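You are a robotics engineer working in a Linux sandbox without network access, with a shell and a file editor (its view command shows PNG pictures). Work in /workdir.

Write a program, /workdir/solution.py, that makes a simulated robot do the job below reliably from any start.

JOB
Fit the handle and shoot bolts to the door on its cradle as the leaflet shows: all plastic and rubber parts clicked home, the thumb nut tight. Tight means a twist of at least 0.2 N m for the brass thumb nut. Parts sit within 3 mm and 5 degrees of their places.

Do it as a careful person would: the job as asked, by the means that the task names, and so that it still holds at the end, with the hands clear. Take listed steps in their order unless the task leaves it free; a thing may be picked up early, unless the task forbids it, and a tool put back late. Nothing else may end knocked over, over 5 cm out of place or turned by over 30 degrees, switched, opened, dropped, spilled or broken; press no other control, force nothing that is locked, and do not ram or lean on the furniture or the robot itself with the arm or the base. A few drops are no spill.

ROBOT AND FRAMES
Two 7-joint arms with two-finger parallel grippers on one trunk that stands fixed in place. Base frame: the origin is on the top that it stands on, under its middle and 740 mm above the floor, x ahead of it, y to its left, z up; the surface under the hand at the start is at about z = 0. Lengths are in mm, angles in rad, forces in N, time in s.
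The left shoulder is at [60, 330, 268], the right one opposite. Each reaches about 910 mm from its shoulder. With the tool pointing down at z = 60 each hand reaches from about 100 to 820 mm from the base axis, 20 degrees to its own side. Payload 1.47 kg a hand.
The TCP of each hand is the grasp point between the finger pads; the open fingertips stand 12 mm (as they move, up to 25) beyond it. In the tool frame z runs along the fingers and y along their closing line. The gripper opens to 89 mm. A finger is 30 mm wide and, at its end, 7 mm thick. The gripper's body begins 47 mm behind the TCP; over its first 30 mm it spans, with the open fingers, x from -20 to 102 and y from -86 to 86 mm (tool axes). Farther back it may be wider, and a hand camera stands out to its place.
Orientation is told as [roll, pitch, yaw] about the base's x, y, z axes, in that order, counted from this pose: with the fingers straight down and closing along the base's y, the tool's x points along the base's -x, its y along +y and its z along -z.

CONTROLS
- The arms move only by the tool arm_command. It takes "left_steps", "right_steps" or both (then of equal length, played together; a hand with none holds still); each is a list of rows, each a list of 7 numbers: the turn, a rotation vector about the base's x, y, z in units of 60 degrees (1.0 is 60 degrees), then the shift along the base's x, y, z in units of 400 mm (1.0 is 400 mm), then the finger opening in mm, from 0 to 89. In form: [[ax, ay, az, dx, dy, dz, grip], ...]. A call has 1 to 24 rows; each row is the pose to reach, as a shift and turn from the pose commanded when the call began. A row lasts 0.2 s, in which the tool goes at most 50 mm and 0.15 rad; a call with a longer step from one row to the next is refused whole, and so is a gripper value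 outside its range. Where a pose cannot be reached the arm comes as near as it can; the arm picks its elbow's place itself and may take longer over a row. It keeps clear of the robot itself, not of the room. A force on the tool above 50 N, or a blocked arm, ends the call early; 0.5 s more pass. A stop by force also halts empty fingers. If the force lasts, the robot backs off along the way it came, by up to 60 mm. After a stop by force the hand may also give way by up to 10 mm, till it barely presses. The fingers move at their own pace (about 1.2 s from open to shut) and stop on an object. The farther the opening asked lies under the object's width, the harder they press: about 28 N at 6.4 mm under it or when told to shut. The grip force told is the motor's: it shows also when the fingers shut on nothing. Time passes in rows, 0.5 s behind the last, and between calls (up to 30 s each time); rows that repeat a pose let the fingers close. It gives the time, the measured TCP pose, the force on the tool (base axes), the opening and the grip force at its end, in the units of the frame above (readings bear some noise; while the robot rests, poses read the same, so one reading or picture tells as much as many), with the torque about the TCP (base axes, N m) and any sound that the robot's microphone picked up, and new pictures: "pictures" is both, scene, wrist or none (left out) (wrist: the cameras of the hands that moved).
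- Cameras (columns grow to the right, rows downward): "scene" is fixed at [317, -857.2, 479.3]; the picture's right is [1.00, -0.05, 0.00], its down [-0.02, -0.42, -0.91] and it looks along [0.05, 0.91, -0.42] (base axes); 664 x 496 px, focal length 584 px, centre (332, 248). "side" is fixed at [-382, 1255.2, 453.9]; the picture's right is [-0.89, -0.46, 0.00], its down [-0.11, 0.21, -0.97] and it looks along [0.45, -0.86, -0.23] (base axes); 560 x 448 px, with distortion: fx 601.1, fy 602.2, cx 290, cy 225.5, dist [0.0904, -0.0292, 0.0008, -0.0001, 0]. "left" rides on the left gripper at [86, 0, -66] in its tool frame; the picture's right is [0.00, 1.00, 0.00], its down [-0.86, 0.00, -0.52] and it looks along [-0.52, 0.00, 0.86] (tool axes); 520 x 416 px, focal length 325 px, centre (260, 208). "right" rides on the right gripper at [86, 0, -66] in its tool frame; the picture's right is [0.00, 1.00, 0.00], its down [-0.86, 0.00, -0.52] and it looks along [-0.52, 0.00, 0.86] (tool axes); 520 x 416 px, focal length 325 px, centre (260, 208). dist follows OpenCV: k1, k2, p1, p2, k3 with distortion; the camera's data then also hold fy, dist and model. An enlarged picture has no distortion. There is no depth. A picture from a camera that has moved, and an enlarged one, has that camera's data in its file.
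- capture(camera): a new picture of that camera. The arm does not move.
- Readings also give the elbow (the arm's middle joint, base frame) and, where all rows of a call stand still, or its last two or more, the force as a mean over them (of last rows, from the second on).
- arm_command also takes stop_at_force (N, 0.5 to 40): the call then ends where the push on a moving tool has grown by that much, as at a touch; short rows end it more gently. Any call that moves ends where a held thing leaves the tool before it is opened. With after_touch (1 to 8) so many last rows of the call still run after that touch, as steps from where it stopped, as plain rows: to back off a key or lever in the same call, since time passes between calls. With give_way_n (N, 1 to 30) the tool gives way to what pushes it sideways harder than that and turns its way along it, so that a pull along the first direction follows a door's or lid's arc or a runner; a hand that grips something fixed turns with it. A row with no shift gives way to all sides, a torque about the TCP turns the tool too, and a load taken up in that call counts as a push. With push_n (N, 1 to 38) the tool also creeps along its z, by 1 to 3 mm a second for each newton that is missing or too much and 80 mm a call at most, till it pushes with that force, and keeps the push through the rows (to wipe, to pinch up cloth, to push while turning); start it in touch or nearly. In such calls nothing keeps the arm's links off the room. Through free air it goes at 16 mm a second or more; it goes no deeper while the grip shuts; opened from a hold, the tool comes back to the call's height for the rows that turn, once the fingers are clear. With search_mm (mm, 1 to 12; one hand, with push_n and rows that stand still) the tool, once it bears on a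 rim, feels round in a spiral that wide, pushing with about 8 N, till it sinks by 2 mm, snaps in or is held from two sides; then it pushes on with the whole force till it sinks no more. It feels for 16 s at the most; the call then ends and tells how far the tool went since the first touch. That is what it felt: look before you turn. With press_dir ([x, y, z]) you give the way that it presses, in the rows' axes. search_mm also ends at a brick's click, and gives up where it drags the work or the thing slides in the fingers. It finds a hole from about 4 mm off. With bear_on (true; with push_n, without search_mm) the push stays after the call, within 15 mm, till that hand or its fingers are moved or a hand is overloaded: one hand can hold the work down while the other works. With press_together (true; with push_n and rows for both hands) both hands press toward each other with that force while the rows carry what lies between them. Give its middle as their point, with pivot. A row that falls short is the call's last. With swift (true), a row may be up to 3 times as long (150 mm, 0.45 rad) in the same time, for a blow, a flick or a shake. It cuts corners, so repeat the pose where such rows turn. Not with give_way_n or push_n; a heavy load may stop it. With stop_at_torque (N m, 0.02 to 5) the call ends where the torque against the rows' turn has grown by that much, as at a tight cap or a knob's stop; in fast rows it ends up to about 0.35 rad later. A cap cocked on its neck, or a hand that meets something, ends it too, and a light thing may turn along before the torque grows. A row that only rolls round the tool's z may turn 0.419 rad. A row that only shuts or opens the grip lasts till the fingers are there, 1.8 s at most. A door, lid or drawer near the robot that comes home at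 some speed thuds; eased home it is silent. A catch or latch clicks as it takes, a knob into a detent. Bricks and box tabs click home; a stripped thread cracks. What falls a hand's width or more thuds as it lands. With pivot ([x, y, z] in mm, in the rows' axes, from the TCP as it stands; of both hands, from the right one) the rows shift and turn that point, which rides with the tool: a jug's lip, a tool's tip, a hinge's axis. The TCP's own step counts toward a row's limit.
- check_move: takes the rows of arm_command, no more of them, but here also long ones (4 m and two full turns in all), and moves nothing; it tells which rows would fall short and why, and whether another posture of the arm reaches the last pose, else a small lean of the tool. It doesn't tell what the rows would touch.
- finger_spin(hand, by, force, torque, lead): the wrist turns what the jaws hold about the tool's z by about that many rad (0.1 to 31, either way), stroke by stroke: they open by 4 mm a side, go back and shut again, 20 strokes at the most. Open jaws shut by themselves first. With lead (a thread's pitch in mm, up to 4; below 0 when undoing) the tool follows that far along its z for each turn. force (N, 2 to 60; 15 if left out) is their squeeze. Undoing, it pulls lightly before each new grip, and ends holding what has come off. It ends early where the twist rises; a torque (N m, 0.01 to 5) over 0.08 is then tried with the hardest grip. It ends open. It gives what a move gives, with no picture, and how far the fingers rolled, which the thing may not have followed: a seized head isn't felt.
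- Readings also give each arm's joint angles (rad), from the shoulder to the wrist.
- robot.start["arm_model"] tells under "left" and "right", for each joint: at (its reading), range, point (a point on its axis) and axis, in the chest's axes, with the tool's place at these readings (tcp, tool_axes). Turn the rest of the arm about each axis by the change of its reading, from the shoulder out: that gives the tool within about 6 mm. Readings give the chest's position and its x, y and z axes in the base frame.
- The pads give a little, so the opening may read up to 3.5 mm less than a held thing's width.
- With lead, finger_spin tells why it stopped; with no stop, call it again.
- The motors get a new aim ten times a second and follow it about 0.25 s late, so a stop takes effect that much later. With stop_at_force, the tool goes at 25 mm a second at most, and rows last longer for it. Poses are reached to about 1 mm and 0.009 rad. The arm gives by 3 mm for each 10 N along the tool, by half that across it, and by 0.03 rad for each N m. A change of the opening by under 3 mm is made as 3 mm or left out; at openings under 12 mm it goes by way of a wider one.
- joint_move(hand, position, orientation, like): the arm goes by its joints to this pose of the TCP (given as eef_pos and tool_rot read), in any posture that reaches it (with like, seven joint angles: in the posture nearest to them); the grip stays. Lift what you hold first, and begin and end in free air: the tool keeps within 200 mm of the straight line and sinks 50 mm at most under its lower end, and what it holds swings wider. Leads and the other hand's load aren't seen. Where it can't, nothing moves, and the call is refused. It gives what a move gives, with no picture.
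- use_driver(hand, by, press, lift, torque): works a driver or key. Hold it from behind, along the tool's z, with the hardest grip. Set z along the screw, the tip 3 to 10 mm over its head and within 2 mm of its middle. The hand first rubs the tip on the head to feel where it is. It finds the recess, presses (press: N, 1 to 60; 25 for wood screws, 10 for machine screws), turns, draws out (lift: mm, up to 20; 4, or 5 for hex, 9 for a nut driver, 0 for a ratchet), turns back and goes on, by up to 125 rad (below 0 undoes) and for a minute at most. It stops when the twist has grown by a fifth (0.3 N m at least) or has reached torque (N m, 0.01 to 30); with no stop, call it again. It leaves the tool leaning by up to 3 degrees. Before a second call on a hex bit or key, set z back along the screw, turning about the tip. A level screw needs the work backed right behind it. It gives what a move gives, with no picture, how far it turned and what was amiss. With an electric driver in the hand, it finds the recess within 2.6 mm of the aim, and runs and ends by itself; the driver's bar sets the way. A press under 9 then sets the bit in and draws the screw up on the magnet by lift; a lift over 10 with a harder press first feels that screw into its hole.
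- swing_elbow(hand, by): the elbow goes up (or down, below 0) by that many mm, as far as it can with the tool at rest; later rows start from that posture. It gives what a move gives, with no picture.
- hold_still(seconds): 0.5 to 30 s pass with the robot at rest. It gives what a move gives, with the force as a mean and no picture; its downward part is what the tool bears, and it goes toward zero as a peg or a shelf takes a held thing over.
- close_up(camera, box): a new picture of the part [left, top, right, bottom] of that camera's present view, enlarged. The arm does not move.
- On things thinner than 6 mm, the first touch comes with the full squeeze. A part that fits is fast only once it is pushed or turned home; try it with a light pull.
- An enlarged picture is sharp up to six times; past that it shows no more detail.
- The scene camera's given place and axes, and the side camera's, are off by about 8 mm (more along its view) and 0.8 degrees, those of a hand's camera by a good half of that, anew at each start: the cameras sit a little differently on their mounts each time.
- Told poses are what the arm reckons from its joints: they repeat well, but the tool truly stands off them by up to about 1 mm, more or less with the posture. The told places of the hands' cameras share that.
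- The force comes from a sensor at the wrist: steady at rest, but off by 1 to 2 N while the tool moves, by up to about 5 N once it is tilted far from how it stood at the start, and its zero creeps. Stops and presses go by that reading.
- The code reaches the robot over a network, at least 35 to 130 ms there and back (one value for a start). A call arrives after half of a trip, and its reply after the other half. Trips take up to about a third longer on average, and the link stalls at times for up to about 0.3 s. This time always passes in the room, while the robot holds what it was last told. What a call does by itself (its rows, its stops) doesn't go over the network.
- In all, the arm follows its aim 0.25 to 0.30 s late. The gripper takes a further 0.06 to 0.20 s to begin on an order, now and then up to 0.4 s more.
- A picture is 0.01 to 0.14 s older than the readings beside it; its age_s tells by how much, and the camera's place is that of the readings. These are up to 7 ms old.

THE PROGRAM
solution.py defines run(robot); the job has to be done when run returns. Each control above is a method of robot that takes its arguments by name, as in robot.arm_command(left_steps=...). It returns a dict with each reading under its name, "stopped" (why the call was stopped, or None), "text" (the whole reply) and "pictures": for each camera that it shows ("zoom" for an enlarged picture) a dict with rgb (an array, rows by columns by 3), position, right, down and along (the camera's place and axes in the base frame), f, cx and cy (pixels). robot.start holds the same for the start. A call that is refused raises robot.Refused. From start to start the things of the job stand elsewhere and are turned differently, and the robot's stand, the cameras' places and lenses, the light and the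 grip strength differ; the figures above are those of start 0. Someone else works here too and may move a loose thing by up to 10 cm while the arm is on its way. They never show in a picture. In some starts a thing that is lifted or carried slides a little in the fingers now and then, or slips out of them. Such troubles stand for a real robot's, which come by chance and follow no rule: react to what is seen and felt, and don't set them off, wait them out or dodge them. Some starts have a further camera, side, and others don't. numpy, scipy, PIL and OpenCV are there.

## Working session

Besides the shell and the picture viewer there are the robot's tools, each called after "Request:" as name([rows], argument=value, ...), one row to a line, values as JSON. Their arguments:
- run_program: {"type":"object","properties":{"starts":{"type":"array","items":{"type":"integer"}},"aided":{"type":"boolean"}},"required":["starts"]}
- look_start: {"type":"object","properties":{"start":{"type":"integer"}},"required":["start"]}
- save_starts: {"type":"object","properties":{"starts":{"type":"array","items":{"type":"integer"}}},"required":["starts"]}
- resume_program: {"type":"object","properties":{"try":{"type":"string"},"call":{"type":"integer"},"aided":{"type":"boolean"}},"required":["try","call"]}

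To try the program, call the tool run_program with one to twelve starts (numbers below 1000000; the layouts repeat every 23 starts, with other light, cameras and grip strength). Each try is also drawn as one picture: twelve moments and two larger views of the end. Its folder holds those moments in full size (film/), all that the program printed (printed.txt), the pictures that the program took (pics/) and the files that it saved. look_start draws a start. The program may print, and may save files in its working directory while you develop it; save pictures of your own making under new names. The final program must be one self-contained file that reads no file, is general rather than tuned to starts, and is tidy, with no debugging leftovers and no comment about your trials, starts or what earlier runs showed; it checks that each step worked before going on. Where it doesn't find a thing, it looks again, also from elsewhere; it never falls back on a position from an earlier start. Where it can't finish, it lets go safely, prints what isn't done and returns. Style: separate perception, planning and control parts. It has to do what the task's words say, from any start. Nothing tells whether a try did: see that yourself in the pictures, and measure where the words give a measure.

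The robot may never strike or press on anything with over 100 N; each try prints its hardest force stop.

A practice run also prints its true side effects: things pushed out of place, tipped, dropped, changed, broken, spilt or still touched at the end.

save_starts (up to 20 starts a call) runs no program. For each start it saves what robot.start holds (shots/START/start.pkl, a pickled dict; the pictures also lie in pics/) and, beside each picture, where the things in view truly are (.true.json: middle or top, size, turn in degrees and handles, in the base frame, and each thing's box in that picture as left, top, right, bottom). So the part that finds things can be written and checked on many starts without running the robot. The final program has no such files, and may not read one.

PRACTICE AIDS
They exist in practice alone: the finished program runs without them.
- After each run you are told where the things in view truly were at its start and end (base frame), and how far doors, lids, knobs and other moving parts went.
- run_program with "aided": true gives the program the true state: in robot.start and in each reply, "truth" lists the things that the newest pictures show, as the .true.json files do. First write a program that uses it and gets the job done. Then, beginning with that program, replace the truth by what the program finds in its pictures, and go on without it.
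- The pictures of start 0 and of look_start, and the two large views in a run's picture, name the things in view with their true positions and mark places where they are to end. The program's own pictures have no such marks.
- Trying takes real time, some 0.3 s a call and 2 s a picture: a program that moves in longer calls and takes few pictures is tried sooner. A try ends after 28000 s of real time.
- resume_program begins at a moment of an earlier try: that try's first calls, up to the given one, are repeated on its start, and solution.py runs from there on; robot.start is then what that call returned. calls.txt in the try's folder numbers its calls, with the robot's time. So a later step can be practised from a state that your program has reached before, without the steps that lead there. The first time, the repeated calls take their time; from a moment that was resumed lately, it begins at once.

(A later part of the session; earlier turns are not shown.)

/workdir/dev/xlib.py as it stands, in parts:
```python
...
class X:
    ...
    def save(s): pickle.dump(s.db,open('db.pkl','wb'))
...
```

```bash
cd /workdir && python dev/v.py 25 0 0 1700 0 | cut -c1-210
```

```text
32   mount [ 0.31 -0.23  0.56] [ 1.6  -4.43  6.98] [444.8 109.5 0.0 y0.1 t0.0] spread 1.91
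32   < calibrate [444.8 109.5 0.0 y0.1 t0.0] 1.1s
59   mount [ 0.31 -0.02  0.09] [  2.     2.25 -10.96] [445.1 108.9 0.0 y0.4 t0.0] spread 0.36
59   < calibrate [445.1 108.9 0.0 y0.4 t0.0] 1.2s
69 done: look at the bench
  < journey (inf None None) 0.4s
97 == make_room washer@[509.8 115.7 7.5 y-89.6 t89.7] None
  < journey (inf None None) 0.3s
103 == make_room washer@[510.5 126.2 13.4 y90.3 t88.7] None
103   < shove None 0.1s
103   < shove False 0.1s
103 no way was found to take the washer
109   < inspect False 1.2s
  < journey (0.65 Grip(l [295.7 500.1 78.5 y-68.6 t179.7] w8/24 room52.9 hold[-0.0, 0.0, 53.0]) Grip(l [260.5 123.6 90.9 y-180.0 t180.0] w8/17 room44.1 hold[-0.0, -0.0, 53.0] -> [260.5 123.6 12.5 y-90.0 t0.0]))
137 done: put the handle into its nest
180 done: lay the door on the cradle
  < journey (2.09 Grip(r [458.7 -163.7 29.6 y135.0 t179.9] w26/42 room4.0 hold[0.0, -2.0, -1.0]) Grip(r [260.0 121.7 85.0 y75.0 t180.0] w26/35 room1.5 hold[-0.0, -2.0, -1.0] -> [260.5 123.6 60.5 y-15.0 t0.0])) 
#158 t245.8 arm_c {'push_n': 37, 'give_way_n': 2} l 260.8,124.1,91.1 -0.002,0.011,1.831 F-3.2,0.4,35.9 g13.2/3  {'heard': 'snap'}
#159 t247.7 arm_c  l 261.0,124.1,91.3 0.005,-0.011,1.831 F0.7,0.2,0.9 g15.2/0 STOP 3 (left hand): the held thing left the tool
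250 done: click the bush home
  < journey (4.24 Grip(l [229.0 415.8 34.7 y-12.9 t162.1] w18/34 room6.3 hold[4.1, -0.0, 10.3]) Grip(l [264.3 123.6 101.2 y0.0 t162.0] w18/27 room7.1 hold[4.1, 0.0, 10.3] -> [260.5 123.6 66.5 y-180.0 t0.0])) 0.
#178 t278.8 arm_c {'push_n': 8, 'search_mm': 3} l 262.6,124.6,100.5 0.005,-0.319,-3.137 F0.0,-0.1,0.1 g18.0/28 STOP 4 (left hand): sank {'the left tool went since the first touch': [-2.6, -0.5, -15.4]}
282 done: put the crank on the spindle
  < journey (1.51 Grip(l [361.6 434.5 40.5 y179.9 t179.9] w12/28 room8.1 hold[62.0, -0.0, -2.1]) Grip(l [239.3 185.1 97.7 y-90.5 t180.0] w12/21 room1.9 hold[62.0, -0.0, -2.1] -> [238.8 123.1 74.2 y89.5 t0.0])) 
314 done: put a shoot bolt on its pin
  < journey (2.09 Grip(l [365.8 388.3 40.3 y179.9 t179.9] w12/28 room7.9 hold[66.0, 0.0, 5.9]) Grip(l [279.4 57.5 97.7 y90.6 t180.0] w12/21 room1.9 hold[66.0, 0.0, 5.9] -> [278.8 123.5 78.0 y-89.4 t180.0])) 0.1
  < placement Grip(l [279.3 60.0 102.0 y90.4 t179.6] w12/21 room6.2 hold[63.7, 0.1, 1.6]) 0.0s
  < journey (0.64 Grip(l [281.7 63.4 97.5 y90.8 t177.4] w12/28 room1.6 hold[62.0, 0.0, 4.9]) Grip(l [279.4 61.5 98.7 y90.6 t180.0] w12/21 room2.9 hold[62.0, 0.0, 4.9] -> [278.8 123.5 78.0 y-89.4 t180.0])) 0.1s
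  < placement Grip(l [279.4 62.3 100.1 y90.4 t178.6] w12/21 room4.3 hold[61.8, 0.0, 3.5]) 0.0s
  < journey (1.58 Grip(l [282.7 61.6 97.9 y90.5 t177.1] w12/28 room1.6 hold[62.0, 0.0, 3.9]) Grip(l [279.4 61.5 99.7 y90.6 t180.0] w12/21 room3.9 hold[62.0, 0.0, 3.9] -> [278.8 123.5 78.0 y-89.4 t180.0])) 0.1s
  < journey (1.70 Grip(l [282.2 63.1 97.6 y90.4 t177.3] w12/28 room1.4 hold[62.0, -0.0, 3.9]) Grip(l [279.4 61.5 99.7 y90.6 t180.0] w12/21 room3.9 hold[62.0, 0.0, 3.9] -> [278.8 123.5 78.0 y-89.4 t180.0])) 0.1s
  < journey (2.62 Grip(l [276.5 7.6 99.0 y-89.4 t166.7] w12/19 room1.6 hold[70.0, -0.0, -1.1]) Grip(l [279.5 53.5 98.7 y90.6 t180.0] w12/21 room2.9 hold[70.0, -0.0, -1.1] -> [278.8 123.5 74.2 y-89.4 t0.0])) 0.1
  < placement Grip(l [279.7 54.8 102.6 y90.5 t178.9] w12/21 room6.7 hold[69.2, 0.2, 2.9]) 0.0s
  < journey (1.09 Grip(l [280.4 -7.4 98.6 y-89.7 t176.0] w12/28 room1.7 hold[62.0, 0.0, -1.1]) Grip(l [279.4 61.5 98.7 y90.6 t180.0] w12/21 room2.9 hold[62.0, -0.0, -1.1] -> [278.8 123.5 74.2 y-89.4 t0.0])) 0.1
  < placement Grip(l [279.9 63.7 101.3 y90.6 t178.7] w12/21 room5.6 hold[60.4, 0.5, 1.5]) 0.0s
  < journey (1.57 Grip(l [282.2 63.0 97.9 y90.4 t177.3] w12/28 room1.7 hold[62.0, -0.0, 3.9]) Grip(l [279.4 61.5 99.7 y90.6 t180.0] w12/21 room3.9 hold[62.0, 0.0, 3.9] -> [278.8 123.5 78.0 y-89.4 t180.0])) 0.1s
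584 done: put a shoot bolt on its pin
  < journey (3.78 Grip(r [289.2 -351.7 29.0 y-60.0 t170.1] w14/30 room1.5 hold[-0.0, -10.4, 3.8]) Grip(r [233.0 124.7 105.5 y-15.0 t170.0] w14/23 room4.0 hold[0.0, -10.4, 3.8] -> [238.8 123.1 76.5 y-105.0 t0.0]
#403 t633.7 arm_c {'push_n': 37, 'give_way_n': 2} l 238.6,122.0,108.8 0.005,-0.005,-1.576 F-2.5,3.1,36.1 g0.0/22  {'heard': 'snap'}
636 done: click a clip home
  < journey (2.59 Grip(l [298.7 -116.6 41.6 y-75.0 t179.8] w14/30 room1.9 hold[0.0, 10.0, 2.0]) Grip(l [288.4 120.9 104.1 y-15.0 t180.0] w14/19 room4.5 hold[0.0, 10.0, 2.0] -> [278.8 123.5 76.5 y-105.0 t0.0])) 
  < placement Grip(l [290.3 121.7 105.3 y-15.0 t179.3] w14/23 room5.5 hold[-1.1, 12.0, 3.2]) 0.0s
#430 t688.5 arm_c {'push_n': 8, 'search_mm': 3} l 290.0,122.4,102.5 0.002,0.018,2.885 F0.4,-0.5,2.2 g13.6/27 STOP 4 (left hand): sank {'the left tool went since the first touch': [-4.8, 1.4, -5.9]}
#438 t699.9 arm_c {'push_n': 37, 'give_way_n': 2} l 280.8,123.1,108.8 0.007,-0.002,-2.352 F-2.4,2.1,36.0 g0.0/22  {'heard': 'snap'}
702 done: click a clip home
  < journey (11.94 Grip(r [378.7 -286.8 29.7 y-100.2 t135.5] w38/54 room2.2 hold[0.0, -4.9, 2.9]) Grip(r [280.6 31.2 93.1 y90.0 t135.0] w38/47 room3.1 hold[-0.0, -4.9, 2.9] -> [280.5 53.6 72.7 y0.0 t0.0])) 1.0s
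#466 t743.2 arm_c {'push_n': 37, 'give_way_n': 2} r 281.1,56.7,108.0 0.014,-0.003,-0.52 F-2.0,-2.7,36.2 g0.0/22  {'heard': 'snap'}
746 done: click a guide home
  < journey (15.36 Grip(r [219.7 -318.9 29.3 y23.4 t161.7] w38/54 room1.6 hold[0.0, -1.3, 15.2]) Grip(r [448.0 -8.7 30.2 y90.0 t162.0] w38/47 room2.7 hold[-0.0, -1.3, 15.2] -> [448.0 -1.1 8.0 y-0.0 t90.0])) 3.3
  < journey (9.42 Grip(r [448.4 -20.9 29.6 y90.1 t125.3] w38/54 room3.7 hold[-0.0, 8.2, 0.7]) Grip(r [280.6 -38.8 93.6 y-90.0 t145.0] w38/47 room3.2 hold[0.0, 8.2, 0.7] -> [280.6 -16.4 72.7 y-180.0 t0.0])) 0.8s
#494 joint_move REFUSED it found no way there; nothing moved
#514 t838.5 arm_c {'push_n': 37, 'give_way_n': 2} r 279.5,-15.1,108.1 -0.009,0.007,-2.356 F-1.0,-3.6,36.8 g0.0/22  {'heard': 'snap'}
841 done: click a guide home
  < journey (27.62 Grip(l [79.6 -99.9 28.2 y-98.0 t169.9] w38/54 room1.4 hold[-0.0, 3.2, 1.8]) Grip(l [448.0 -0.8 29.2 y90.0 t170.0] w38/47 room2.5 hold[0.0, 3.2, 1.8] -> [448.0 -6.9 8.0 y-0.0 t90.0])) 2.6s
  < placement Grip(l [448.2 2.2 32.5 y89.8 t174.2] w38/47 room6.5 hold[0.3, 0.1, 6.6]) 0.0s
  < journey (17.10 Grip(l [447.7 22.4 25.3 y-88.5 t115.5] w38/54 room1.5 hold[-0.0, 7.7, 3.9]) Grip(l [273.9 -141.1 44.4 y-90.4 t155.0] w38/47 room2.4 hold[-0.0, 7.7, 3.9] -> [274.0 -123.0 18.0 y179.6 t0.0])) 2
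  < journey (3.94 Grip(l [273.8 -120.6 46.3 y-89.4 t179.8] w38/54 room7.4 hold[-0.0, -0.0, 7.4]) Grip(l [240.4 193.6 104.8 y-90.0 t180.0] w38/47 room2.1 hold[0.0, -0.0, 7.4] -> [240.4 193.6 72.7 y-180.0 t0.0]))
#576 t932.7 arm_c {'push_n': 37, 'give_way_n': 2} l 240.8,193.5,107.5 -0.002,0.004,1.569 F-4.9,1.7,39.2 g0.0/22  {'heard': 'snap'}
935 done: click a guide home
  < journey (21.19 Grip(r [422.3 -322.4 26.8 y47.0 t179.9] w38/54 room2.0 hold[-0.0, -5.0, 6.4]) Grip(r [439.0 -350.2 27.8 y-150.0 t180.0] w38/47 room3.0 hold[-0.0, -5.0, 6.4] -> [433.5 -353.4 8.0 y120.0 t90.0]
  < placement None 0.0s
  < placement Grip(r [413.0 -357.5 30.7 y-30.3 t143.2] w38/47 room2.6 hold[0.0, -6.1, 30.5]) 0.5s
974   < inspect False 2.7s
  < journey (21.82 Grip(r [395.3 -348.7 26.8 y-29.1 t179.6] w38/54 room1.9 hold[-0.0, -5.0, 6.4]) Grip(r [403.0 -362.2 27.8 y-150.0 t180.0] w38/47 room3.0 hold[-0.0, -5.0, 6.4] -> [397.5 -365.4 8.0 y120.0 t90.0
  < placement Grip(r [394.3 -367.4 43.1 y-149.9 t171.2] w38/47 room16.6 hold[-0.1, 10.6, -7.6]) 0.0s
1006   < inspect False 2.6s
  < journey (16.74 Grip(r [391.4 -372.4 25.3 y-155.5 t115.3] w38/54 room1.4 hold[-0.0, 7.7, 3.9]) Grip(r [213.4 -212.4 44.4 y89.6 t155.0] w38/47 room2.4 hold[0.0, 7.7, 3.9] -> [213.3 -230.6 18.0 y-0.4 t0.0])) 0
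  < journey (4.94 Grip(r [215.5 -229.0 45.1 y176.9 t161.6] w14/30 room1.9 hold[-2.8, 0.0, 6.4]) Grip(r [245.5 263.6 103.4 y-180.0 t162.0] w14/23 room2.1 hold[-2.8, 0.0, 6.4] -> [240.4 263.6 72.7 y0.0 t0.0])) 0.
#669 joint_move REFUSED it found no way there; nothing moved
1081 == recover right
  < placement None 0.0s
  < placement Grip(r [443.5 68.0 42.9 y-180.0 t180.0] w16/25 room17.2 hold[-3.6, 0.0, 6.5]) 0.6s
1083 the right hand did not get there: None
1088 the right hand did not get there: None
1098   < inspect False 3.2s
  < journey (29.98 Grip(l [298.7 231.6 82.9 y-95.2 t154.8] w38/45 room0.9 hold[0.0, -2.2, 6.3]) Grip(l [448.0 87.0 25.7 y-90.0 t115.0] w38/47 room2.0 hold[-0.0, -2.2, 6.3] -> [448.0 70.9 13.0 y180.0 t90.0])) 8.
  < journey (15.74 Grip(r [450.9 42.7 25.0 y100.2 t114.8] w38/54 room1.3 hold[-0.0, 7.7, 3.9]) Grip(r [209.4 -211.5 44.7 y87.8 t155.0] w38/47 room2.4 hold[-0.0, 7.7, 3.9] -> [208.7 -229.6 18.3 y-2.2 t0.0])) 0.8
  < journey (5.28 Grip(r [213.2 -232.9 44.9 y-3.5 t161.8] w14/30 room1.6 hold[0.9, -0.0, 5.7]) Grip(r [247.4 263.6 102.8 y0.0 t162.0] w14/23 room1.4 hold[0.9, -0.0, 5.7] -> [240.4 263.6 72.7 y-180.0 t0.0])) 0.8
#757 t1224.7 arm_c {'push_n': 8, 'search_mm': 3} r 249.3,264.6,103.2 0.009,-0.344,-3.138 F0.0,0.1,1.7 g14.0/28 STOP 4 (right hand): sank {'the right tool went since the first touch': [2.5, -1.0, -5.2]}
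#771 t1248.5 arm_c {'push_n': 37, 'give_way_n': 2} l 242.3,263.7,107.5 -0.009,0.0,1.304 F-4.5,2.3,37.2 g0.0/22  {'heard': 'snap'}
1251 done: click a guide home
  < journey (3.03 Grip(l [389.4 -136.8 44.9 y-120.0 t179.9] w22/38 room4.6 hold[0.0, 0.0, -2.5]) Grip(l [260.5 123.6 106.1 y-180.0 t180.0] w22/27 room6.5 hold[0.0, 0.0, -2.5] -> [260.5 123.6 83.0 y90.0 t0.0])) 
  < placement Grip(l [258.5 124.4 108.2 y-180.0 t179.5] w22/27 room8.7 hold[0.9, 2.2, -0.4]) 0.0s
1275 done: put the washer on
  < journey (inf None None) 9.2s
1277 == make_room thumb nut@[456.7 -233.8 12.6 y180.0 t179.9] (B[260.5 123.6 85.0 y0.0 t0.0])
  < journey (0.50 Grip(l [456.9 -235.0 28.6 y165.0 t179.0] w25/41 room2.6 hold[-0.0, -0.0, 2.0]) Grip(l [260.5 123.6 119.1 y165.0 t180.0] w25/34 room8.8 hold[0.0, 0.0, 2.0] -> [260.5 123.6 91.5 y75.0 t0.0])) 0.
#822 t1478.6 finge {'by': 31, 'force': 20, 'torque': 0.27, 'lead': 1} l 260.7,125.3,113.8 -0.002,-0.005,0.504 F0.5,-0.4,-0.3 g37.6/0 the twist at the wrist rose to the torque asked for {'fingers rolled': 5.376,
1483   < try_twist 0.30 0.0s
1484 the thumb nut resists 0.30 N m, 0.5 mm above its seat
1484 done: tighten the thumb nut
  < journey (11.30 Grip(r [604.6 -253.6 28.1 y56.7 t124.9] w16/32 room1.7 hold[0.0, 5.5, 4.9]) Grip(r [250.6 -171.5 44.5 y146.9 t145.0] w16/25 room1.2 hold[-0.0, 5.5, 4.9] -> [267.5 -182.6 18.6 y56.9 t0.0])) 1.
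  < journey (1.50 Grip(r [263.4 -181.8 42.3 y146.9 t179.9] w16/32 room1.6 hold[-0.0, 2.0, 2.5]) Grip(r [319.6 -26.3 94.7 y-180.0 t180.0] w16/21 room5.0 hold[0.0, 2.0, 2.5] -> [321.6 -26.3 66.5 y90.0 t0.0])) 1.6
#879 t1569.1 arm_c {'push_n': 37, 'give_way_n': 2} r 321.8,-23.6,105.8 0.01,-0.01,0.002 F-1.3,-2.6,35.3 g0.0/22  {'heard': 'snap'}
1571 done: click a buffer home
  < journey (17.05 Grip(r [121.9 11.5 30.2 y139.2 t155.1] w16/32 room1.4 hold[0.0, -1.0, 2.6]) Grip(r [448.0 11.5 31.1 y90.0 t155.0] w16/25 room2.3 hold[-0.0, -1.0, 2.6] -> [448.0 25.0 8.9 y-0.0 t90.0])) 5.7s
  < journey (9.34 Grip(r [449.4 2.0 26.3 y90.1 t115.1] w16/32 room2.2 hold[-0.0, 7.4, -0.4]) Grip(r [305.6 264.5 89.4 y-150.0 t155.0] w16/25 room3.5 hold[-0.0, 7.4, -0.4] -> [321.4 273.7 66.5 y120.0 t0.0])) 1.9
#920 t1631.0 arm_c {'push_n': 8, 'search_mm': 3} r 307.5,264.6,87.3 0.014,-0.459,0.524 F-0.6,0.4,1.6 g15.6/28 STOP 4 (right hand): sank {'the right tool went since the first touch': [2.2, -1.4, -5.9]}
#932 t1649.5 arm_c {'push_n': 37, 'give_way_n': 2} l 322.5,273.3,105.3 0.0,0.0,2.1 F-3.3,1.8,37.4 g0.0/22  {'heard': 'snap'}
1652 done: click a buffer home
1656 All steps are done.
```

```bash
cd /workdir && python dev/v.py 25 0 325 440 2 | cut -c1-200
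```

```text
#215 t327.2 arm_c {saf: 5} l 366.6,388.3,40.0 0.0,0.003,0.0 F0.1,-0.2,-0.1 g28.4/0
#216 t328.6 arm_c  l 366.3,388.2,40.0 0.0,0.003,0.0 F-0.1,-0.1,-0.4 g12.0/28
#217 t329.4 arm_c  l 365.4,387.9,69.9 0.0,0.003,-0.002 F0.1,-0.3,-0.9 g12.0/28
#218 t330.3 arm_c  l 365.7,388.0,100.0 0.0,0.003,-0.002 F0.4,0.1,-1.5 g12.0/27
#219 t332.2 joint  l 279.0,57.8,195.5 -0.004,0.002,-1.559 F0.2,0.3,-0.9 g12.0/28
#220 t333.2 arm_c  l 279.4,57.1,129.6 0.002,-0.003,-1.562 F0.0,0.4,-1.2 g12.0/28
  > pose_in_hand Fit([278.8 120.7 105.8 y-89.3 t179.8] s0.72 n132) f069 share (1.00) misfit 5.9
  < placement Grip(l [279.3 60.0 102.0 y90.4 t179.6] w12/21 room6.2 hold[63.7, 0.1, 1.6]) 0.0s
#222 t334.2 arm_c  l 279.5,57.5,159.5 0.002,-0.003,-1.56 F0.5,0.4,-1.2 g12.0/28
#223 t335.1 joint  l 279.7,59.8,164.6 0.002,-0.003,-1.56 F0.3,0.1,-1.4 g12.0/28
#224 t335.9 arm_c  l 279.4,60.4,134.2 0.002,-0.012,-1.569 F0.0,0.1,-1.0 g12.0/28
  > pose_in_hand Fit([278.8 123.7 109.8 y-89.8 t179.6] s0.76 n141) f070 share (0.95) misfit 0.7
  > fit Fit([260.1 123.3 66.1 y-179.6 t0.1] s0.74 n281) f071 share (0.78) misfit 1.4
  seat shift [ 1.36 -0.08  0.  ]
#226 t337.0 arm_c  l 281.0,59.3,134.2 -0.007,-0.002,-1.56 F0.3,0.0,-0.9 g12.0/28
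#227 t339.4 arm_c {saf: 3} l 281.6,60.3,105.2 0.0,0.0,-1.56 F0.7,-0.3,-0.7 g12.0/28 STOP 9 (left hand): F
#228 t340.8 arm_c {'push_n': 6, 'give_way_n': 1.5} l 281.7,59.7,103.6 0.004,0.007,-1.562 F1.1,0.9,4.7 g12.0/28
#229 t341.6 arm_c  l 281.6,59.8,104.0 0.0,0.004,-1.56 F-0.1,0.2,1.3 g12.0/28
#230 t342.8 arm_c {saf: 3} l 281.6,59.0,100.8 0.001,-0.005,-1.562 F-0.3,-0.1,-1.1 g12.0/28 STOP 2 (left hand): F
#231 t344.0 arm_c  l 281.6,58.9,100.9 0.002,0.004,-1.562 F0.2,0.1,0.0 g21.2/0
#232 t345.0 arm_c  l 281.8,59.1,156.9 0.004,0.002,-1.562 F0.4,-0.2,-0.3 g21.2/0
  > fit Fit([281.3 122.8 74.0 y-89.4 t179.9] s0.73 n231) f072 share (0.95) misfit 1.5
345 == inspect shoot bolt@[281.3 122.8 74.0 y-89.4 t179.9]
#234 t351.4 joint  l 266.2,29.0,266.8 -0.005,0.246,-0.002 F0.1,0.2,-0.5 g21.2/0
  > pose_from_one Fit([281.4 125.7 70.0 y-88.5 t0.1] s0.66 n238) f073 share (0.80) misfit 4.3
#236 t356.5 joint  l 355.7,26.9,252.3 0.0,-0.05,3.142 F0.4,-0.2,-0.3 g21.2/0
  > pose_from_two Fit([281.1 124.2 70.3 y-89.2 t2.6] s0.71 n469) f074 f075 share (0.80 0.95) misfit 9.4
  > fit Fit([260.5 123.5 66.1 y-179.2 t0.1] s0.69 n682) f076 f077 share (0.83 0.86) misfit 1.8
  seat shift [1.74 0.29 0.  ]
  < journey (0.64 Grip(l [281.7 63.4 97.5 y90.8 t177.4] w12/28 room1.6 hold[62.0, 0.0, 4.9]) Grip(l [279.4 61.5 98.7 y90.6 t180.0] w12/21 room2.9 hold[62.0, 0.0, 4.9] -> [278.8 123.5 78.0 y-89.4 t180.
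#238 t361.0 joint  l 282.0,63.5,152.3 0.009,-0.044,-1.556 F0.8,-0.2,-0.4 g21.2/0
#239 t362.2 arm_c  l 282.0,63.4,152.3 0.009,-0.044,-1.556 F0.9,-0.2,-0.5 g28.4/0
  > fit Fit([281.2 123.2 74.1 y-89.4 t177.7] s0.71 n235) f078 share (0.98) misfit 1.7
#241 t365.3 arm_c {saf: 5} l 281.3,62.4,96.9 0.009,-0.044,-1.558 F0.5,-0.1,-0.2 g28.4/0
#242 t366.7 arm_c  l 281.3,62.3,97.0 0.009,-0.043,-1.566 F0.5,-0.3,0.1 g12.0/28
#243 t368.3 arm_c {saf: 4} l 281.4,61.4,106.7 0.009,-0.031,-1.557 F0.3,0.0,-1.0 g12.0/28
#244 t369.1 arm_c  l 281.6,61.4,137.0 0.005,-0.037,-1.558 F0.6,-0.3,-0.6 g12.0/28
#245 t370.0 arm_c  l 281.6,61.7,166.5 0.005,-0.037,-1.557 F0.2,-0.4,-1.1 g12.0/28
#246 t370.8 joint  l 279.4,61.2,160.7 -0.002,0.004,-1.557 F0.5,-0.1,-1.1 g12.0/28
#247 t371.6 arm_c  l 279.0,61.9,132.0 -0.002,-0.007,-1.566 F0.2,0.1,-1.1 g12.0/28
  > pose_in_hand Fit([278.5 123.5 111.0 y-89.6 t179.0] s0.66 n132) f079 share (0.98) misfit 4.9
  < placement Grip(l [279.4 62.3 100.1 y90.4 t178.6] w12/21 room4.3 hold[61.8, 0.0, 3.5]) 0.0s
#249 t372.6 arm_c  l 279.5,61.8,161.1 -0.002,-0.005,-1.566 F0.6,0.1,-1.2 g12.0/28
#250 t373.4 joint  l 280.1,61.6,162.4 -0.004,-0.023,-1.565 F0.5,-0.2,-1.0 g12.0/28
#251 t374.2 arm_c  l 278.4,62.9,132.9 0.002,-0.028,-1.566 F0.3,0.0,-0.8 g12.0/28
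  > pose_in_hand Fit([278.0 124.1 110.5 y-89.5 t179.9] s0.77 n134) f080 share (0.99) misfit 0.8
  > fit Fit([260.5 123.0 66.2 y-179.8 t0.1] s0.71 n265) f081 share (0.91) misfit 1.9
  seat shift [ 1.79 -0.46  0.  ]
#253 t375.4 arm_c  l 281.2,62.2,132.2 0.002,-0.026,-1.556 F0.4,-0.2,-1.0 g12.0/28
#254 t377.8 arm_c {saf: 3} l 281.5,61.7,98.4 0.0,-0.024,-1.565 F0.2,0.5,-0.7 g12.0/28 STOP 8 (left hand): F
#255 t379.0 arm_c  l 281.5,61.7,98.4 0.0,-0.024,-1.565 F0.3,0.5,-0.2 g21.2/0
#256 t380.1 arm_c  l 281.4,61.6,154.2 0.002,-0.026,-1.566 F0.1,0.1,-0.3 g21.2/0
  > fit Fit([280.3 122.1 73.9 y-89.4 t179.9] s0.55 n227) f082 share (0.87) misfit 1.0
380 == inspect shoot bolt@[280.3 122.1 73.9 y-89.4 t179.9]
#258 t386.3 joint  l 264.9,28.8,266.0 0.0,0.253,0.004 F0.4,0.0,-0.6 g21.2/0
  > pose_from_one Fit([281.3 121.9 74.0 y-89.0 t179.8] s0.52 n236) f083 share (0.79) misfit 2.6
#260 t391.4 joint  l 354.7,26.6,252.6 0.002,-0.052,-3.136 F0.3,0.0,-0.5 g21.2/0
  > pose_from_two Fit([281.3 122.8 74.2 y-89.5 t177.1] s0.57 n473) f084 f085 share (0.79 0.82) misfit 6.6
  > fit Fit([260.7 123.5 66.1 y-179.7 t0.1] s0.68 n689) f086 f087 share (0.64 0.85) misfit 2.0
  seat shift [1.9  0.13 0.  ]
  < journey (1.58 Grip(l [282.7 61.6 97.9 y90.5 t177.1] w12/28 room1.6 hold[62.0, 0.0, 3.9]) Grip(l [279.4 61.5 99.7 y90.6 t180.0] w12/21 room3.9 hold[62.0, 0.0, 3.9] -> [278.8 123.5 78.0 y-89.4 t180.
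#262 t395.8 joint  l 282.8,61.1,152.8 -0.033,-0.035,-1.562 F0.3,0.0,-0.2 g21.2/0
#263 t396.8 arm_c  l 282.8,61.2,152.7 -0.035,-0.035,-1.562 F0.2,0.0,-0.2 g28.4/0
  > fit Fit([280.5 122.5 74.2 y-89.3 t177.2] s0.62 n170) f088 share (0.90) misfit 0.9
#265 t399.8 arm_c {saf: 5} l 281.9,61.5,97.7 -0.044,-0.033,-1.562 F0.4,0.1,-0.6 g28.4/0
#266 t401.2 arm_c  l 281.8,61.5,97.6 -0.044,-0.033,-1.562 F0.2,-0.1,-0.5 g12.4/28
#267 t402.8 arm_c {saf: 4} l 281.9,61.4,106.6 -0.035,-0.031,-1.553 F0.7,-0.2,-1.2 g12.4/28
#268 t403.6 arm_c  l 281.8,61.5,137.5 -0.035,-0.031,-1.553 F0.0,0.3,-1.1 g12.4/28
#269 t404.4 arm_c  l 281.7,61.9,167.1 -0.035,-0.031,-1.553 F0.6,-0.1,-0.8 g12.4/28
#270 t405.3 joint  l 279.7,61.6,162.0 -0.002,0.002,-1.557 F0.6,0.3,-0.9 g12.4/28
#271 t406.1 arm_c  l 279.0,61.5,132.2 0.0,0.0,-1.567 F0.6,0.4,-1.0 g12.4/28
  > pose_in_hand Fit([278.9 123.3 110.7 y-89.7 t179.4] s0.64 n138) f089 share (0.97) misfit 2.0
  > fit Fit([260.6 123.3 66.2 y-179.6 t0.1] s0.79 n271) f090 share (0.87) misfit 1.9
  seat shift [ 1.89 -0.12  0.  ]
#273 t407.3 arm_c  l 281.3,61.4,131.4 0.0,-0.007,-1.557 F0.4,0.4,-0.7 g12.4/27
#274 t409.6 arm_c {saf: 3} l 280.9,62.3,101.8 0.005,-0.014,-1.566 F-0.2,0.1,-1.1 g12.4/28 STOP 8 (left hand): F
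#275 t411.0 arm_c {'push_n': 6, 'give_way_n': 1.5} l 281.0,61.3,101.1 0.007,-0.014,-1.567 F0.3,0.1,3.0 g12.4/28
#276 t411.9 arm_c  l 281.2,61.7,101.1 0.005,-0.014,-1.568 F-0.8,-1.1,2.2 g12.4/28
#277 t412.9 arm_c  l 281.2,62.0,99.9 -0.003,-0.014,-1.567 F0.3,-0.1,-0.4 g21.6/0
#278 t413.9 arm_c  l 280.3,62.7,155.1 -0.002,-0.014,-1.567 F0.7,0.0,-0.3 g21.6/0
  > fit Fit([280.0 123.2 73.9 y-89.5 t179.8] s0.63 n222) f091 share (0.92) misfit 1.2
414 == inspect shoot bolt@[280.0 123.2 73.9 y-89.5 t179.8]
#280 t420.2 joint  l 263.9,29.3,265.7 0.002,0.253,0.003 F0.3,-0.1,-0.3 g21.6/0
  > pose_from_one Fit([281.0 121.1 70.0 y-88.9 t0.0] s0.56 n226) f092 share (0.79) misfit 3.7
#282 t425.3 joint  l 355.2,27.4,252.4 0.0,-0.05,-3.14 F0.5,0.2,-0.3 g21.6/0
  > pose_from_two Fit([281.0 124.4 73.8 y-89.6 t177.3] s0.58 n467) f093 f094 share (0.81 0.83) misfit 7.9
  > fit Fit([260.5 123.6 66.1 y-178.9 t0.1] s0.65 n684) f095 f096 share (0.71 0.85) misfit 1.9
  seat shift [1.73 0.44 0.  ]
  < journey (1.70 Grip(l [282.2 63.1 97.6 y90.4 t177.3] w12/28 room1.4 hold[62.0, -0.0, 3.9]) Grip(l [279.4 61.5 99.7 y90.6 t180.0] w12/21 room3.9 hold[62.0, 0.0, 3.9] -> [278.8 123.5 78.0 y-89.4 t180
#284 t429.7 joint  l 281.9,63.1,152.2 -0.031,-0.032,-1.566 F0.9,0.0,-0.3 g21.6/0
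#285 t430.9 arm_c  l 281.9,63.1,152.3 -0.031,-0.032,-1.566 F1.0,0.0,-0.2 g27.6/0
  > fit Fit([280.7 123.4 73.8 y-89.6 t177.4] s0.60 n167) f097 share (0.93) misfit 1.3
#287 t433.8 arm_c {saf: 5} l 282.1,62.2,97.0 -0.038,-0.03,-1.562 F0.3,0.3,-0.5 g27.6/0
#288 t435.2 arm_c  l 282.3,61.8,97.1 -0.037,-0.03,-1.562 F0.2,-0.2,-0.3 g12.4/28
#289 t436.8 arm_c {saf: 4} l 281.9,62.2,106.0 -0.037,-0.03,-1.562 F0.3,0.1,-1.1 g12.4/28
#290 t437.8 arm_c  l 281.8,62.1,136.7 -0.037,-0.028,-1.562 F0.4,0.0,-1.0 g12.4/28
#291 t438.6 arm_c  l 281.5,62.7,166.0 -0.037,-0.028,-1.562 F0.3,0.2,-1.1 g12.4/28
#292 t439.5 joint  l 279.4,61.8,161.6 -0.004,0.0,-1.562 F0.3,-0.1,-0.6 g12.4/28
```

```bash
cd /workdir && python dev/v.py 25 0 1055 1092 2 | cut -c1-250
```

```text
#656 t1058.2 joint  r 235.6,-208.7,131.7 0.002,-0.05,-2.356 F0.2,-0.1,0.0 g47.2/0
  > pose_from_two Fit([210.2 -229.6 14.4 y-2.6 t1.7] s0.58 n376) f199 f200 share (0.93 0.98) misfit 7.9
#658 t1063.8 joint  r 344.4,-187.1,239.2 0.0,0.551,-0.265 F0.0,-0.1,-0.1 g47.2/0
  > best_fit Fit([300.7 -179.1 0.3 y-2.2 t0.0] s0.79 n295) f201
  < journey (4.94 Grip(r [215.5 -229.0 45.1 y176.9 t161.6] w14/30 room1.9 hold[-2.8, 0.0, 6.4]) Grip(r [245.5 263.6 103.4 y-180.0 t162.0] w14/23 room2.1 hold[-2.8, 0.0, 6.4] -> [240.4 263.6 72.7 y0.0 t0.0])) 0.8s
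#663 t1066.6 joint  r 215.2,-229.2,100.0 -0.031,0.325,-0.056 F-0.1,0.1,0.5 g47.2/0
#664 t1067.8 arm_c  r 215.4,-229.1,100.1 -0.031,0.325,-0.056 F0.0,0.2,0.4 g30.0/0
  > fit Fit([208.8 -229.1 14.4 y-2.8 t1.8] s0.71 n128) f202 share (1.00) misfit 1.7
#666 t1070.8 arm_c {saf: 5} r 214.5,-228.5,45.4 -0.033,0.311,-0.055 F-0.4,0.1,0.2 g30.0/0
#667 t1072.2 arm_c  r 213.2,-228.6,45.3 -0.033,0.311,-0.055 F-0.3,-0.3,0.2 g14.4/28
#668 t1073.0 arm_c  r 213.9,-228.4,75.5 -0.033,0.309,-0.056 F0.0,0.5,-0.1 g14.4/28
#669 joint_move REFUSED it found no way there; nothing moved
#670 t1077.3 arm_c  r 320.9,84.6,155.1 -0.017,0.286,-0.042 F-0.3,0.3,0.2 g14.4/28
#671 t1079.9 arm_c  r 257.5,248.2,138.4 0.002,0.306,-0.002 F0.0,0.3,0.0 g14.0/28  {'right hand out of reach, approached as far as the arm can': 'row 10 (row 10: the arm would meet the other arm; short by 19.0 mm and 0.0 rad)'}
#672 t1080.7 arm_c  r 257.5,247.9,138.7 0.002,0.306,-0.002 F-0.1,0.4,0.1 g14.0/28  {'right hand out of reach, approached as far as the arm can': 'row 1 (row 1: the arm would meet the other arm; short by 20.0 mm and 0.017 rad)'}
1081 == recover right
#673 t1081.5 arm_c  r 257.5,248.0,143.7 0.002,0.306,-0.002 F0.1,-0.1,0.0 g14.0/28  {'right hand out of reach, approached as far as the arm can': 'row 1 (row 1: the arm would meet the other arm; short by 25.0 mm and 0.0 rad)'}
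  < placement None 0.0s
  < placement Grip(r [443.5 68.0 42.9 y-180.0 t180.0] w16/25 room17.2 hold[-3.6, 0.0, 6.5]) 0.6s
#674 t1083.0 arm_c  r 257.4,247.9,143.5 0.002,0.306,-0.002 F0.1,-0.2,0.1 g14.0/28  {'right hand out of reach, approached as far as the arm can': 'row 1 (row 1: the arm would meet the other arm; short by 30.0 mm and 0.0 rad)'}
1083 the right hand did not get there: None
#675 t1085.3 arm_c {saf: 3} r 256.8,248.5,112.4 0.002,0.306,0.0 F0.1,0.5,1.2 g14.0/28 STOP 9 (right hand): F
#676 t1086.5 arm_c  r 256.8,248.5,112.4 0.002,0.306,0.0 F0.1,0.3,0.7 g26.4/0
#677 t1087.5 arm_c  r 257.2,248.1,143.3 0.002,0.306,-0.002 F0.2,0.2,-0.1 g26.4/0  {'right hand out of reach, approached as far as the arm can': 'row 2 (row 2: the arm would meet the other arm; short by 24.0 mm and 0.0 rad)'}
1088 the right hand did not get there: None
1088 == inspect guide@[252.7 248.6 81.4 y-0.0 t0.5]
#678 t1089.7 joint  r 557.0,-316.4,269.0 0.002,0.098,-0.78 F0.1,0.4,0.4 g26.4/0
#679 t1091.5 joint  r 208.6,-660.6,329.6 0.007,0.0,-1.571 F-0.3,0.0,0.4 g26.4/0
```

```bash
cd /workdir && python - <<'E'
from PIL import Image
import glob
fs=[glob.glob('runs/025_start0/f%03d_*'%k)[0] for k in (70,72,74,75)]
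ims=[Image.open(f) for f in fs]; print([i.size for i in ims])
W=sum(i.size[0] for i in ims[:2]); H=ims[0].size[1]
s=Image.new('RGB',(W,2*H))
for k,i in enumerate(ims): s.paste(i,((k%2)*ims[0].size[0],(k//2)*H))
s.save('/tmp/a.png')
E
cat src/20_shapes.py | sed -n 60,289p
```

```text
[(520, 416), (520, 416), (520, 416), (520, 416)]
    return s.circle(9, 6, SPINDLE_X, 0)


def board_shape():
    s = Shape(6.0).box(-120, 120, -80, 80, 0, BOARD_TOP, "top")
    s.spacing = 1.2
    for x, y in GUIDE_STANDS:
        s.circle(2.8, BOARD_TOP, x - 13, y).circle(2.8, BOARD_TOP, x + 13, y)
    for x, y in BUFFER_STANDS:
        s.circle(3.7, BOARD_TOP, x, y)
    s.circle(9.2, BOARD_TOP, 30, 54)
    return s.cylinder(6, BOARD_TOP, 21, *WASHER_PEG, "", 8).cylinder(2.6, 21, 31, *WASHER_PEG, "", 8)


def rack_shape():
    s = Shape(4.0).box(-105, 105, -44.2, 44.2, 0, 7, "top")
    for x in (-60, 60):
        s.box(x - 4, x + 4, -42.3, 42.3, 7, 17, "top")
    return s


def leaflet_shape():
    face = Shape(6.0).outline(rectangle(0, 297, -210, 210), 0)
    stand = Shape().prism([(0, 0), (200, 0), (148.5, 257.2)], -210, 210, "")
    return Shape().join(face, pose(turn(-PI / 3 * Y))).join(stand, pose(np.c_[X, Z, -Y]))


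def other_kit_shape():
    """The kit board of the next work place."""
    return Shape(4.0).box(-108, 108, -116, 116, 0, 30, "top")


def other_kit_room():
    """That board, with the room that the things on and behind it take."""
    s = other_kit_shape().box(-95, 95, -100, 0, 0, 64).box(-100, 100, 0, 116, 0, 108)
    return s.box(-115, 125, 116, 700, 0, 80).solids


def next_bench_room():
    """The room that the things on the bench to the right take, with y counted from the cradle."""
    return Shape().box(140, 760, -1500, -610, 0, 85).box(280, 760, -1500, -710, 0, 165).solids


def unexplored_room():
    """The room that things may take on a bench not yet seen."""
    return Shape().box(-150, 900, -1250, 1250, 0, 165).box(520, 900, -1250, 1250, 0, 265).solids


def robot_room():
    """The arms' columns, the trunk and the wall behind the bench."""
    s = Shape().cylinder(48, 0, 110).box(-120, 76, -28, 28, 0, 120).box(752, 940, -1250, 1250, 0, 900)
    s.box(-150, 14, -22, 22, 0, 250).box(-200, -22, -22, 22, 0, 620)
    for y in (-330, 330):
        s.cylinder(66, 0, 16, 60, y).cylinder(50, 16, 300, 60, y).box(-60, 60, y - 30, y + 30, 0, 70)
    return s.solids


def handle_shape():
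    s = Shape(2.0).box(-11.9, 79.8, -8.9, 8.9, 0, 9.5).cylinder(8, 9.5, 37, edges="sides")
    s.spacing = 1.3
    s.cylinder(17.1, 37, 39.7, edges="top").cylinder(6, 39.7, 52, edges="foot sides")
    s.box(-4, 4, -4, 4, 52, 68, "top sides").cylinder(3, 68, 85, edges="sides")
    return s.cone(3, 85, 2, 86, edges="top")


def bush_shape():
    s = Shape(1.0).cylinder(13, 0.3, 7.7).circle(6.25, 7.7)
    return s.cylinder(9, -5, 0.3, edges="foot sides").circle(6.25, -5)


def crank_shape():
    plate = [(-27, -7), (-10, -13), (10, -13), (27, -7), (27, 7), (10, 13), (-10, 13), (-27, 7)]
    s = Shape(1.2).prism(plate, 0, 4).box(-9, 9, -9, 9, 4, 16)
    s.outline(rectangle(-4.25, 4.25, -4.25, 4.25), 16).outline(rectangle(-4.25, 4.25, -4.25, 4.25), 0)
    for x in (-20, 20):
        s.cylinder(3, 4, 15.5, x, 0, "sides", 12).cone(3, 15.5, 2, 16.5, x, 0, "top sides", 12)
    return s


def bolt_shape():
    s = Shape(3.0).prism([(-7, -6), (188, -6), (196, -3), (196, 3), (188, 6), (-7, 6)], 0, 3.8)
    s.spacing = 0.6
    return s.circle(3.35, 3.8).circle(3.35, 0)


def clip_shape():
    return Shape(0.7).cylinder(7, 0, 9.8).cone(7, 9.8, 4.5, 11.6, edges="").circle(3, 0)


def guide_shape():
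    s = Shape(1.0).box(-18.8, 18.8, -6.8, 6.8, 4.5, 12.8, "top sides")
    s.line((-7, -6.8, 4.5), (7, -6.8, 4.5)).line((-7, 6.8, 4.5), (7, 6.8, 4.5))
    for k in (-1, 1):
        s.box(6.9 * k, 19 * k, -7, 7, 0, 4.5, "foot sides")
        s.cylinder(2.5, -6, 0, 13 * k, 0, "sides", 12).cone(1.5, -7, 2.5, -6, 13 * k, 0, "foot sides", 12)
    return s


def washer_shape():
    return Shape(0.8).cylinder(11, 0.3, 2.7).circle(3.4, 2.7).circle(3.4, 0.3)


def nut_shape():
    return Shape(1.0).cylinder(12.4, 3.3, 12.6).circle(3.25, 12.6).cylinder(7, 0, 3.3, edges="").circle(3.25, 0)


def buffer_shape():
    s = Shape(0.8).cylinder(7.95, 0, 15).cone(7.95, 15, 5.95, 17, edges="top sides")
    return s.cylinder(3.5, -5.7, 0, edges="sides").cone(2.55, -7, 3.5, -5.7, edges="foot sides")


Pinch = namedtuple("Pinch", "middle axis width half_length half_height")
Pinch.__doc__ = "Two opposite faces that the fingers can close on."
Colour = namedtuple("Colour", "contrast low high")
Colour.__doc__ = "How a part stands out from its ground, and its range, in redness, yellowness and lightness."

RED = Colour((1.3, 0, 0), (0.42, -0.3, -2), (2, 0.7, 2))
BLUE = Colour((-1, -1, 0), (-2, -2, -2), (-0.08, -0.22, 2))
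BRASS = Colour((-1.8, 1.8, 0), (-0.15, 0.36, -2), (0.42, 2, 2))
BLACK = Colour((-0.5, -0.5, -1), (-0.2, -0.25, -3), (0.22, 0.22, -0.1))
PALE = Colour((-1.3, -1.3, 0.9), (-0.15, -0.2, -0.45), (0.17, 0.2, 3))
DARK = Colour((0, 0, 0), (-0.3, -0.35, -3), (0.1, 0.1, 1))


class Kind:
    """A sort of part. folds tells how often it repeats about its z (0 if it is round).

    rests lists how it can lie, the usual way first: the direction that then points down,
    in degrees from its -z and round its z.
    """

    def __init__(self, name, count, shape, colour, folds, rests, pinches, reversible=False):
        self.name, self.count, self.shape, self.colour = name, count, shape, colour
        self.folds, self.pinches = folds, pinches
        corners = shape.solids.corners
        self.middle = (corners.min(axis=0) + corners.max(axis=0)) / 2
        self.radius = float(np.linalg.norm(corners - self.middle, axis=1).max())
        self.tolerance = 2.3 + 0.02 * self.radius  # how well the pictures tell the place of its far ends
        self.rests = [self.lying(*np.radians(rest)) for rest in rests]
        self.twins = [at(yaw=2 * PI * k / (folds or 24)) for k in range(folds or 24)]
        self.faces = [np.eye(4)] + reversible * [pose(turn(PI * X), 2 * self.middle[2] * Z)]

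    def lying(self, tilt, azimuth):
        """The pose of the part on a level ground, with its middle over the origin."""
        down = (np.sin(tilt) * np.cos(azimuth), np.sin(tilt) * np.sin(azimuth), -np.cos(tilt))
        return self.grounded(align(down, -Z))

    def grounded(self, R):
        """The same for a part that is turned by R."""
        return pose(R, -np.r_[(R @ self.middle)[:2], (self.shape.solids.corners @ R[2]).min()])

    def spun(self, T, step):
        """A pose, turned about the vertical through the origin in every way that looks different."""
        folds = self.folds if abs(T[2, 2]) > 0.999 else 1
        return [at(yaw=a) @ T for a in np.arange(0, 2 * PI / folds - 1e-6, step)] if folds else [T]

    def twin(self, T, like):
        """Of the poses that come to the same as T, the one turned most like another."""
        twins = [T @ face @ twin for face in self.faces for twin in self.twins]
        T = max(twins, key=lambda twin: (twin[:3, :3] * like[:3, :3]).sum())
        return T if self.folds else pose(align(like[:3, 2], T[:3, 2]) @ like[:3, :3], T[:3, 3])

    def misfit(self, T, seat):
        """How far any point of the part is from its place."""
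        corners = self.shape.solids.corners
        return float(np.linalg.norm(apply(self.twin(T, seat), corners) - apply(seat, corners), axis=1).max())


HANDLE = Kind("handle", 1, handle_shape(), PALE, 1, [(0, 0), (78, 90), (78, -90), (82, 180), (135, 0)],
              [Pinch((0, 0, 60), X, 8, 4, 8), Pinch((0, 0, 60), Y, 8, 4, 8)])
BUSH = Kind("bush", 1, bush_shape(), PALE, 0, [(0, 0), (90, 90), (53, 90), (180, 90)],
            [Pinch((0, 0, 4), X, 26, 0, 3.7)])
CRANK = Kind("crank", 1, crank_shape(), BRASS, 2, [(0, 0), (108, 90), (110, 0), (180, 0)],
             [Pinch((0, 0, 10), Y, 18, 9, 6), Pinch((0, 0, 2), Y, 26, 10, 2), Pinch((0, 0, 2), X, 54, 7, 2)])
BOLT = Kind("shoot bolt", 2, bolt_shape(), DARK, 1, [(0, 0)], [Pinch((62, 0, 1.9), Y, 12, 5, 1.9)], True)
CLIP = Kind("clip", 2, clip_shape(), RED, 0, [(0, 0), (90, 90), (180, 90)], [Pinch((0, 0, 5), X, 14, 0, 4.8)])
GUIDE = Kind("bolt guide", 4, guide_shape(), BLUE, 2, [(90, 90), (180, 0), (0, 0), (90, 0), (50, 90)],
             [Pinch((0, 0, 8.6), Y, 13.8, 12, 4.2), Pinch((0, 0, 6.4), X, 38, 6.8, 6.4)])
WASHER = Kind("washer", 1, washer_shape(), PALE, 0, [(0, 0)], [Pinch((0, 0, 1.5), X, 22, 0, 1.2)], True)
NUT = Kind("thumb nut", 1, nut_shape(), BRASS, 0, [(0, 0), (90, 90), (180, 90)],
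           [Pinch((0, 0, 8), X, 24.8, 0, 4.6)])
BUFFER = Kind("buffer", 2, buffer_shape(), BLACK, 0, [(90, 90), (180, 90), (0, 0), (50, 90), (135, 90)],
              [Pinch((0, 0, 7.5), X, 16, 0, 7.5), Pinch((0, 0, -3), X, 7, 0, 2.8)])
SMALL_KINDS = [CRANK, GUIDE, CLIP, NUT, BUSH, WASHER, BUFFER]
KINDS = SMALL_KINDS + [HANDLE, BOLT]
DOOR, CRADLE, BOARD = door_shape(), cradle_shape(), board_shape()
RACK, LEAFLET, OTHER_KIT = rack_shape(), leaflet_shape(), other_kit_shape()


def fingertip(gap):
    """How far the fingertips stand beyond the TCP at this opening."""
    return np.sqrt(55.0 ** 2 - (gap / 2 - 9) ** 2) - 29.3


def finger_boxes(gap, sweep=0.0):
    """The fingers, then their links, as boxes in the tool frame; sweep adds what opening them covers."""
    tip, boxes = fingertip(gap), []
    for half_width, y0, y1, z0, z1 in ((13, 0, 7, -1.1, 0), (15, 0, 7, -3, -1.1), (16, 0, 7, -39, -3),
                                       (8, 7, 13.5, -40, -9), (15, 2, 19, -66, -39), (7, 19, 35, -70, -47),
                                       (7, 35, 51, -84, -60)):
        for k in (-1, 1):
            sides = sorted((k * (gap / 2 + y0), k * (gap / 2 + y1 + sweep / 2)))
            boxes.append((-half_width, half_width, *sides, tip + z0, tip + z1))
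    return boxes


HAND_BOXES = [(-21, 31, -50, 50, -80, -47), (-37, 37, -50, 50, -160, -80), (-52, -37, -17, 17, -122, -80),
              (73, 95, -13, 13, -92, -65), (95, 110, -13, 13, -98, -76), (37, 73, -5, 5, -122, -92),
              (-45, 45, -50, 50, -260, -160)]


def box_probes(boxes, spacing):
    """Points along the edges of boxes in the tool frame, and on the faces that go first."""
    probes = []
    for limits in boxes:
        axes = [np.linspace(low, high, int(np.ceil((high - low) / spacing)) + 1)
                for low, high in zip(limits[::2], limits[1::2])]
        points = np.stack(np.meshgrid(*axes), axis=-1).reshape(-1, 3)
        outermost = (points == limits[::2]) | (points == limits[1::2])
        probes.append(points[(outermost.sum(axis=1) > 1) | (points[:, 2] == limits[5])])
    return np.vstack(probes)


def finger_solids(gap):
    s = Shape()
    for limits in finger_boxes(gap):
        s.box(*limits, edges="")
    return s.solids
```

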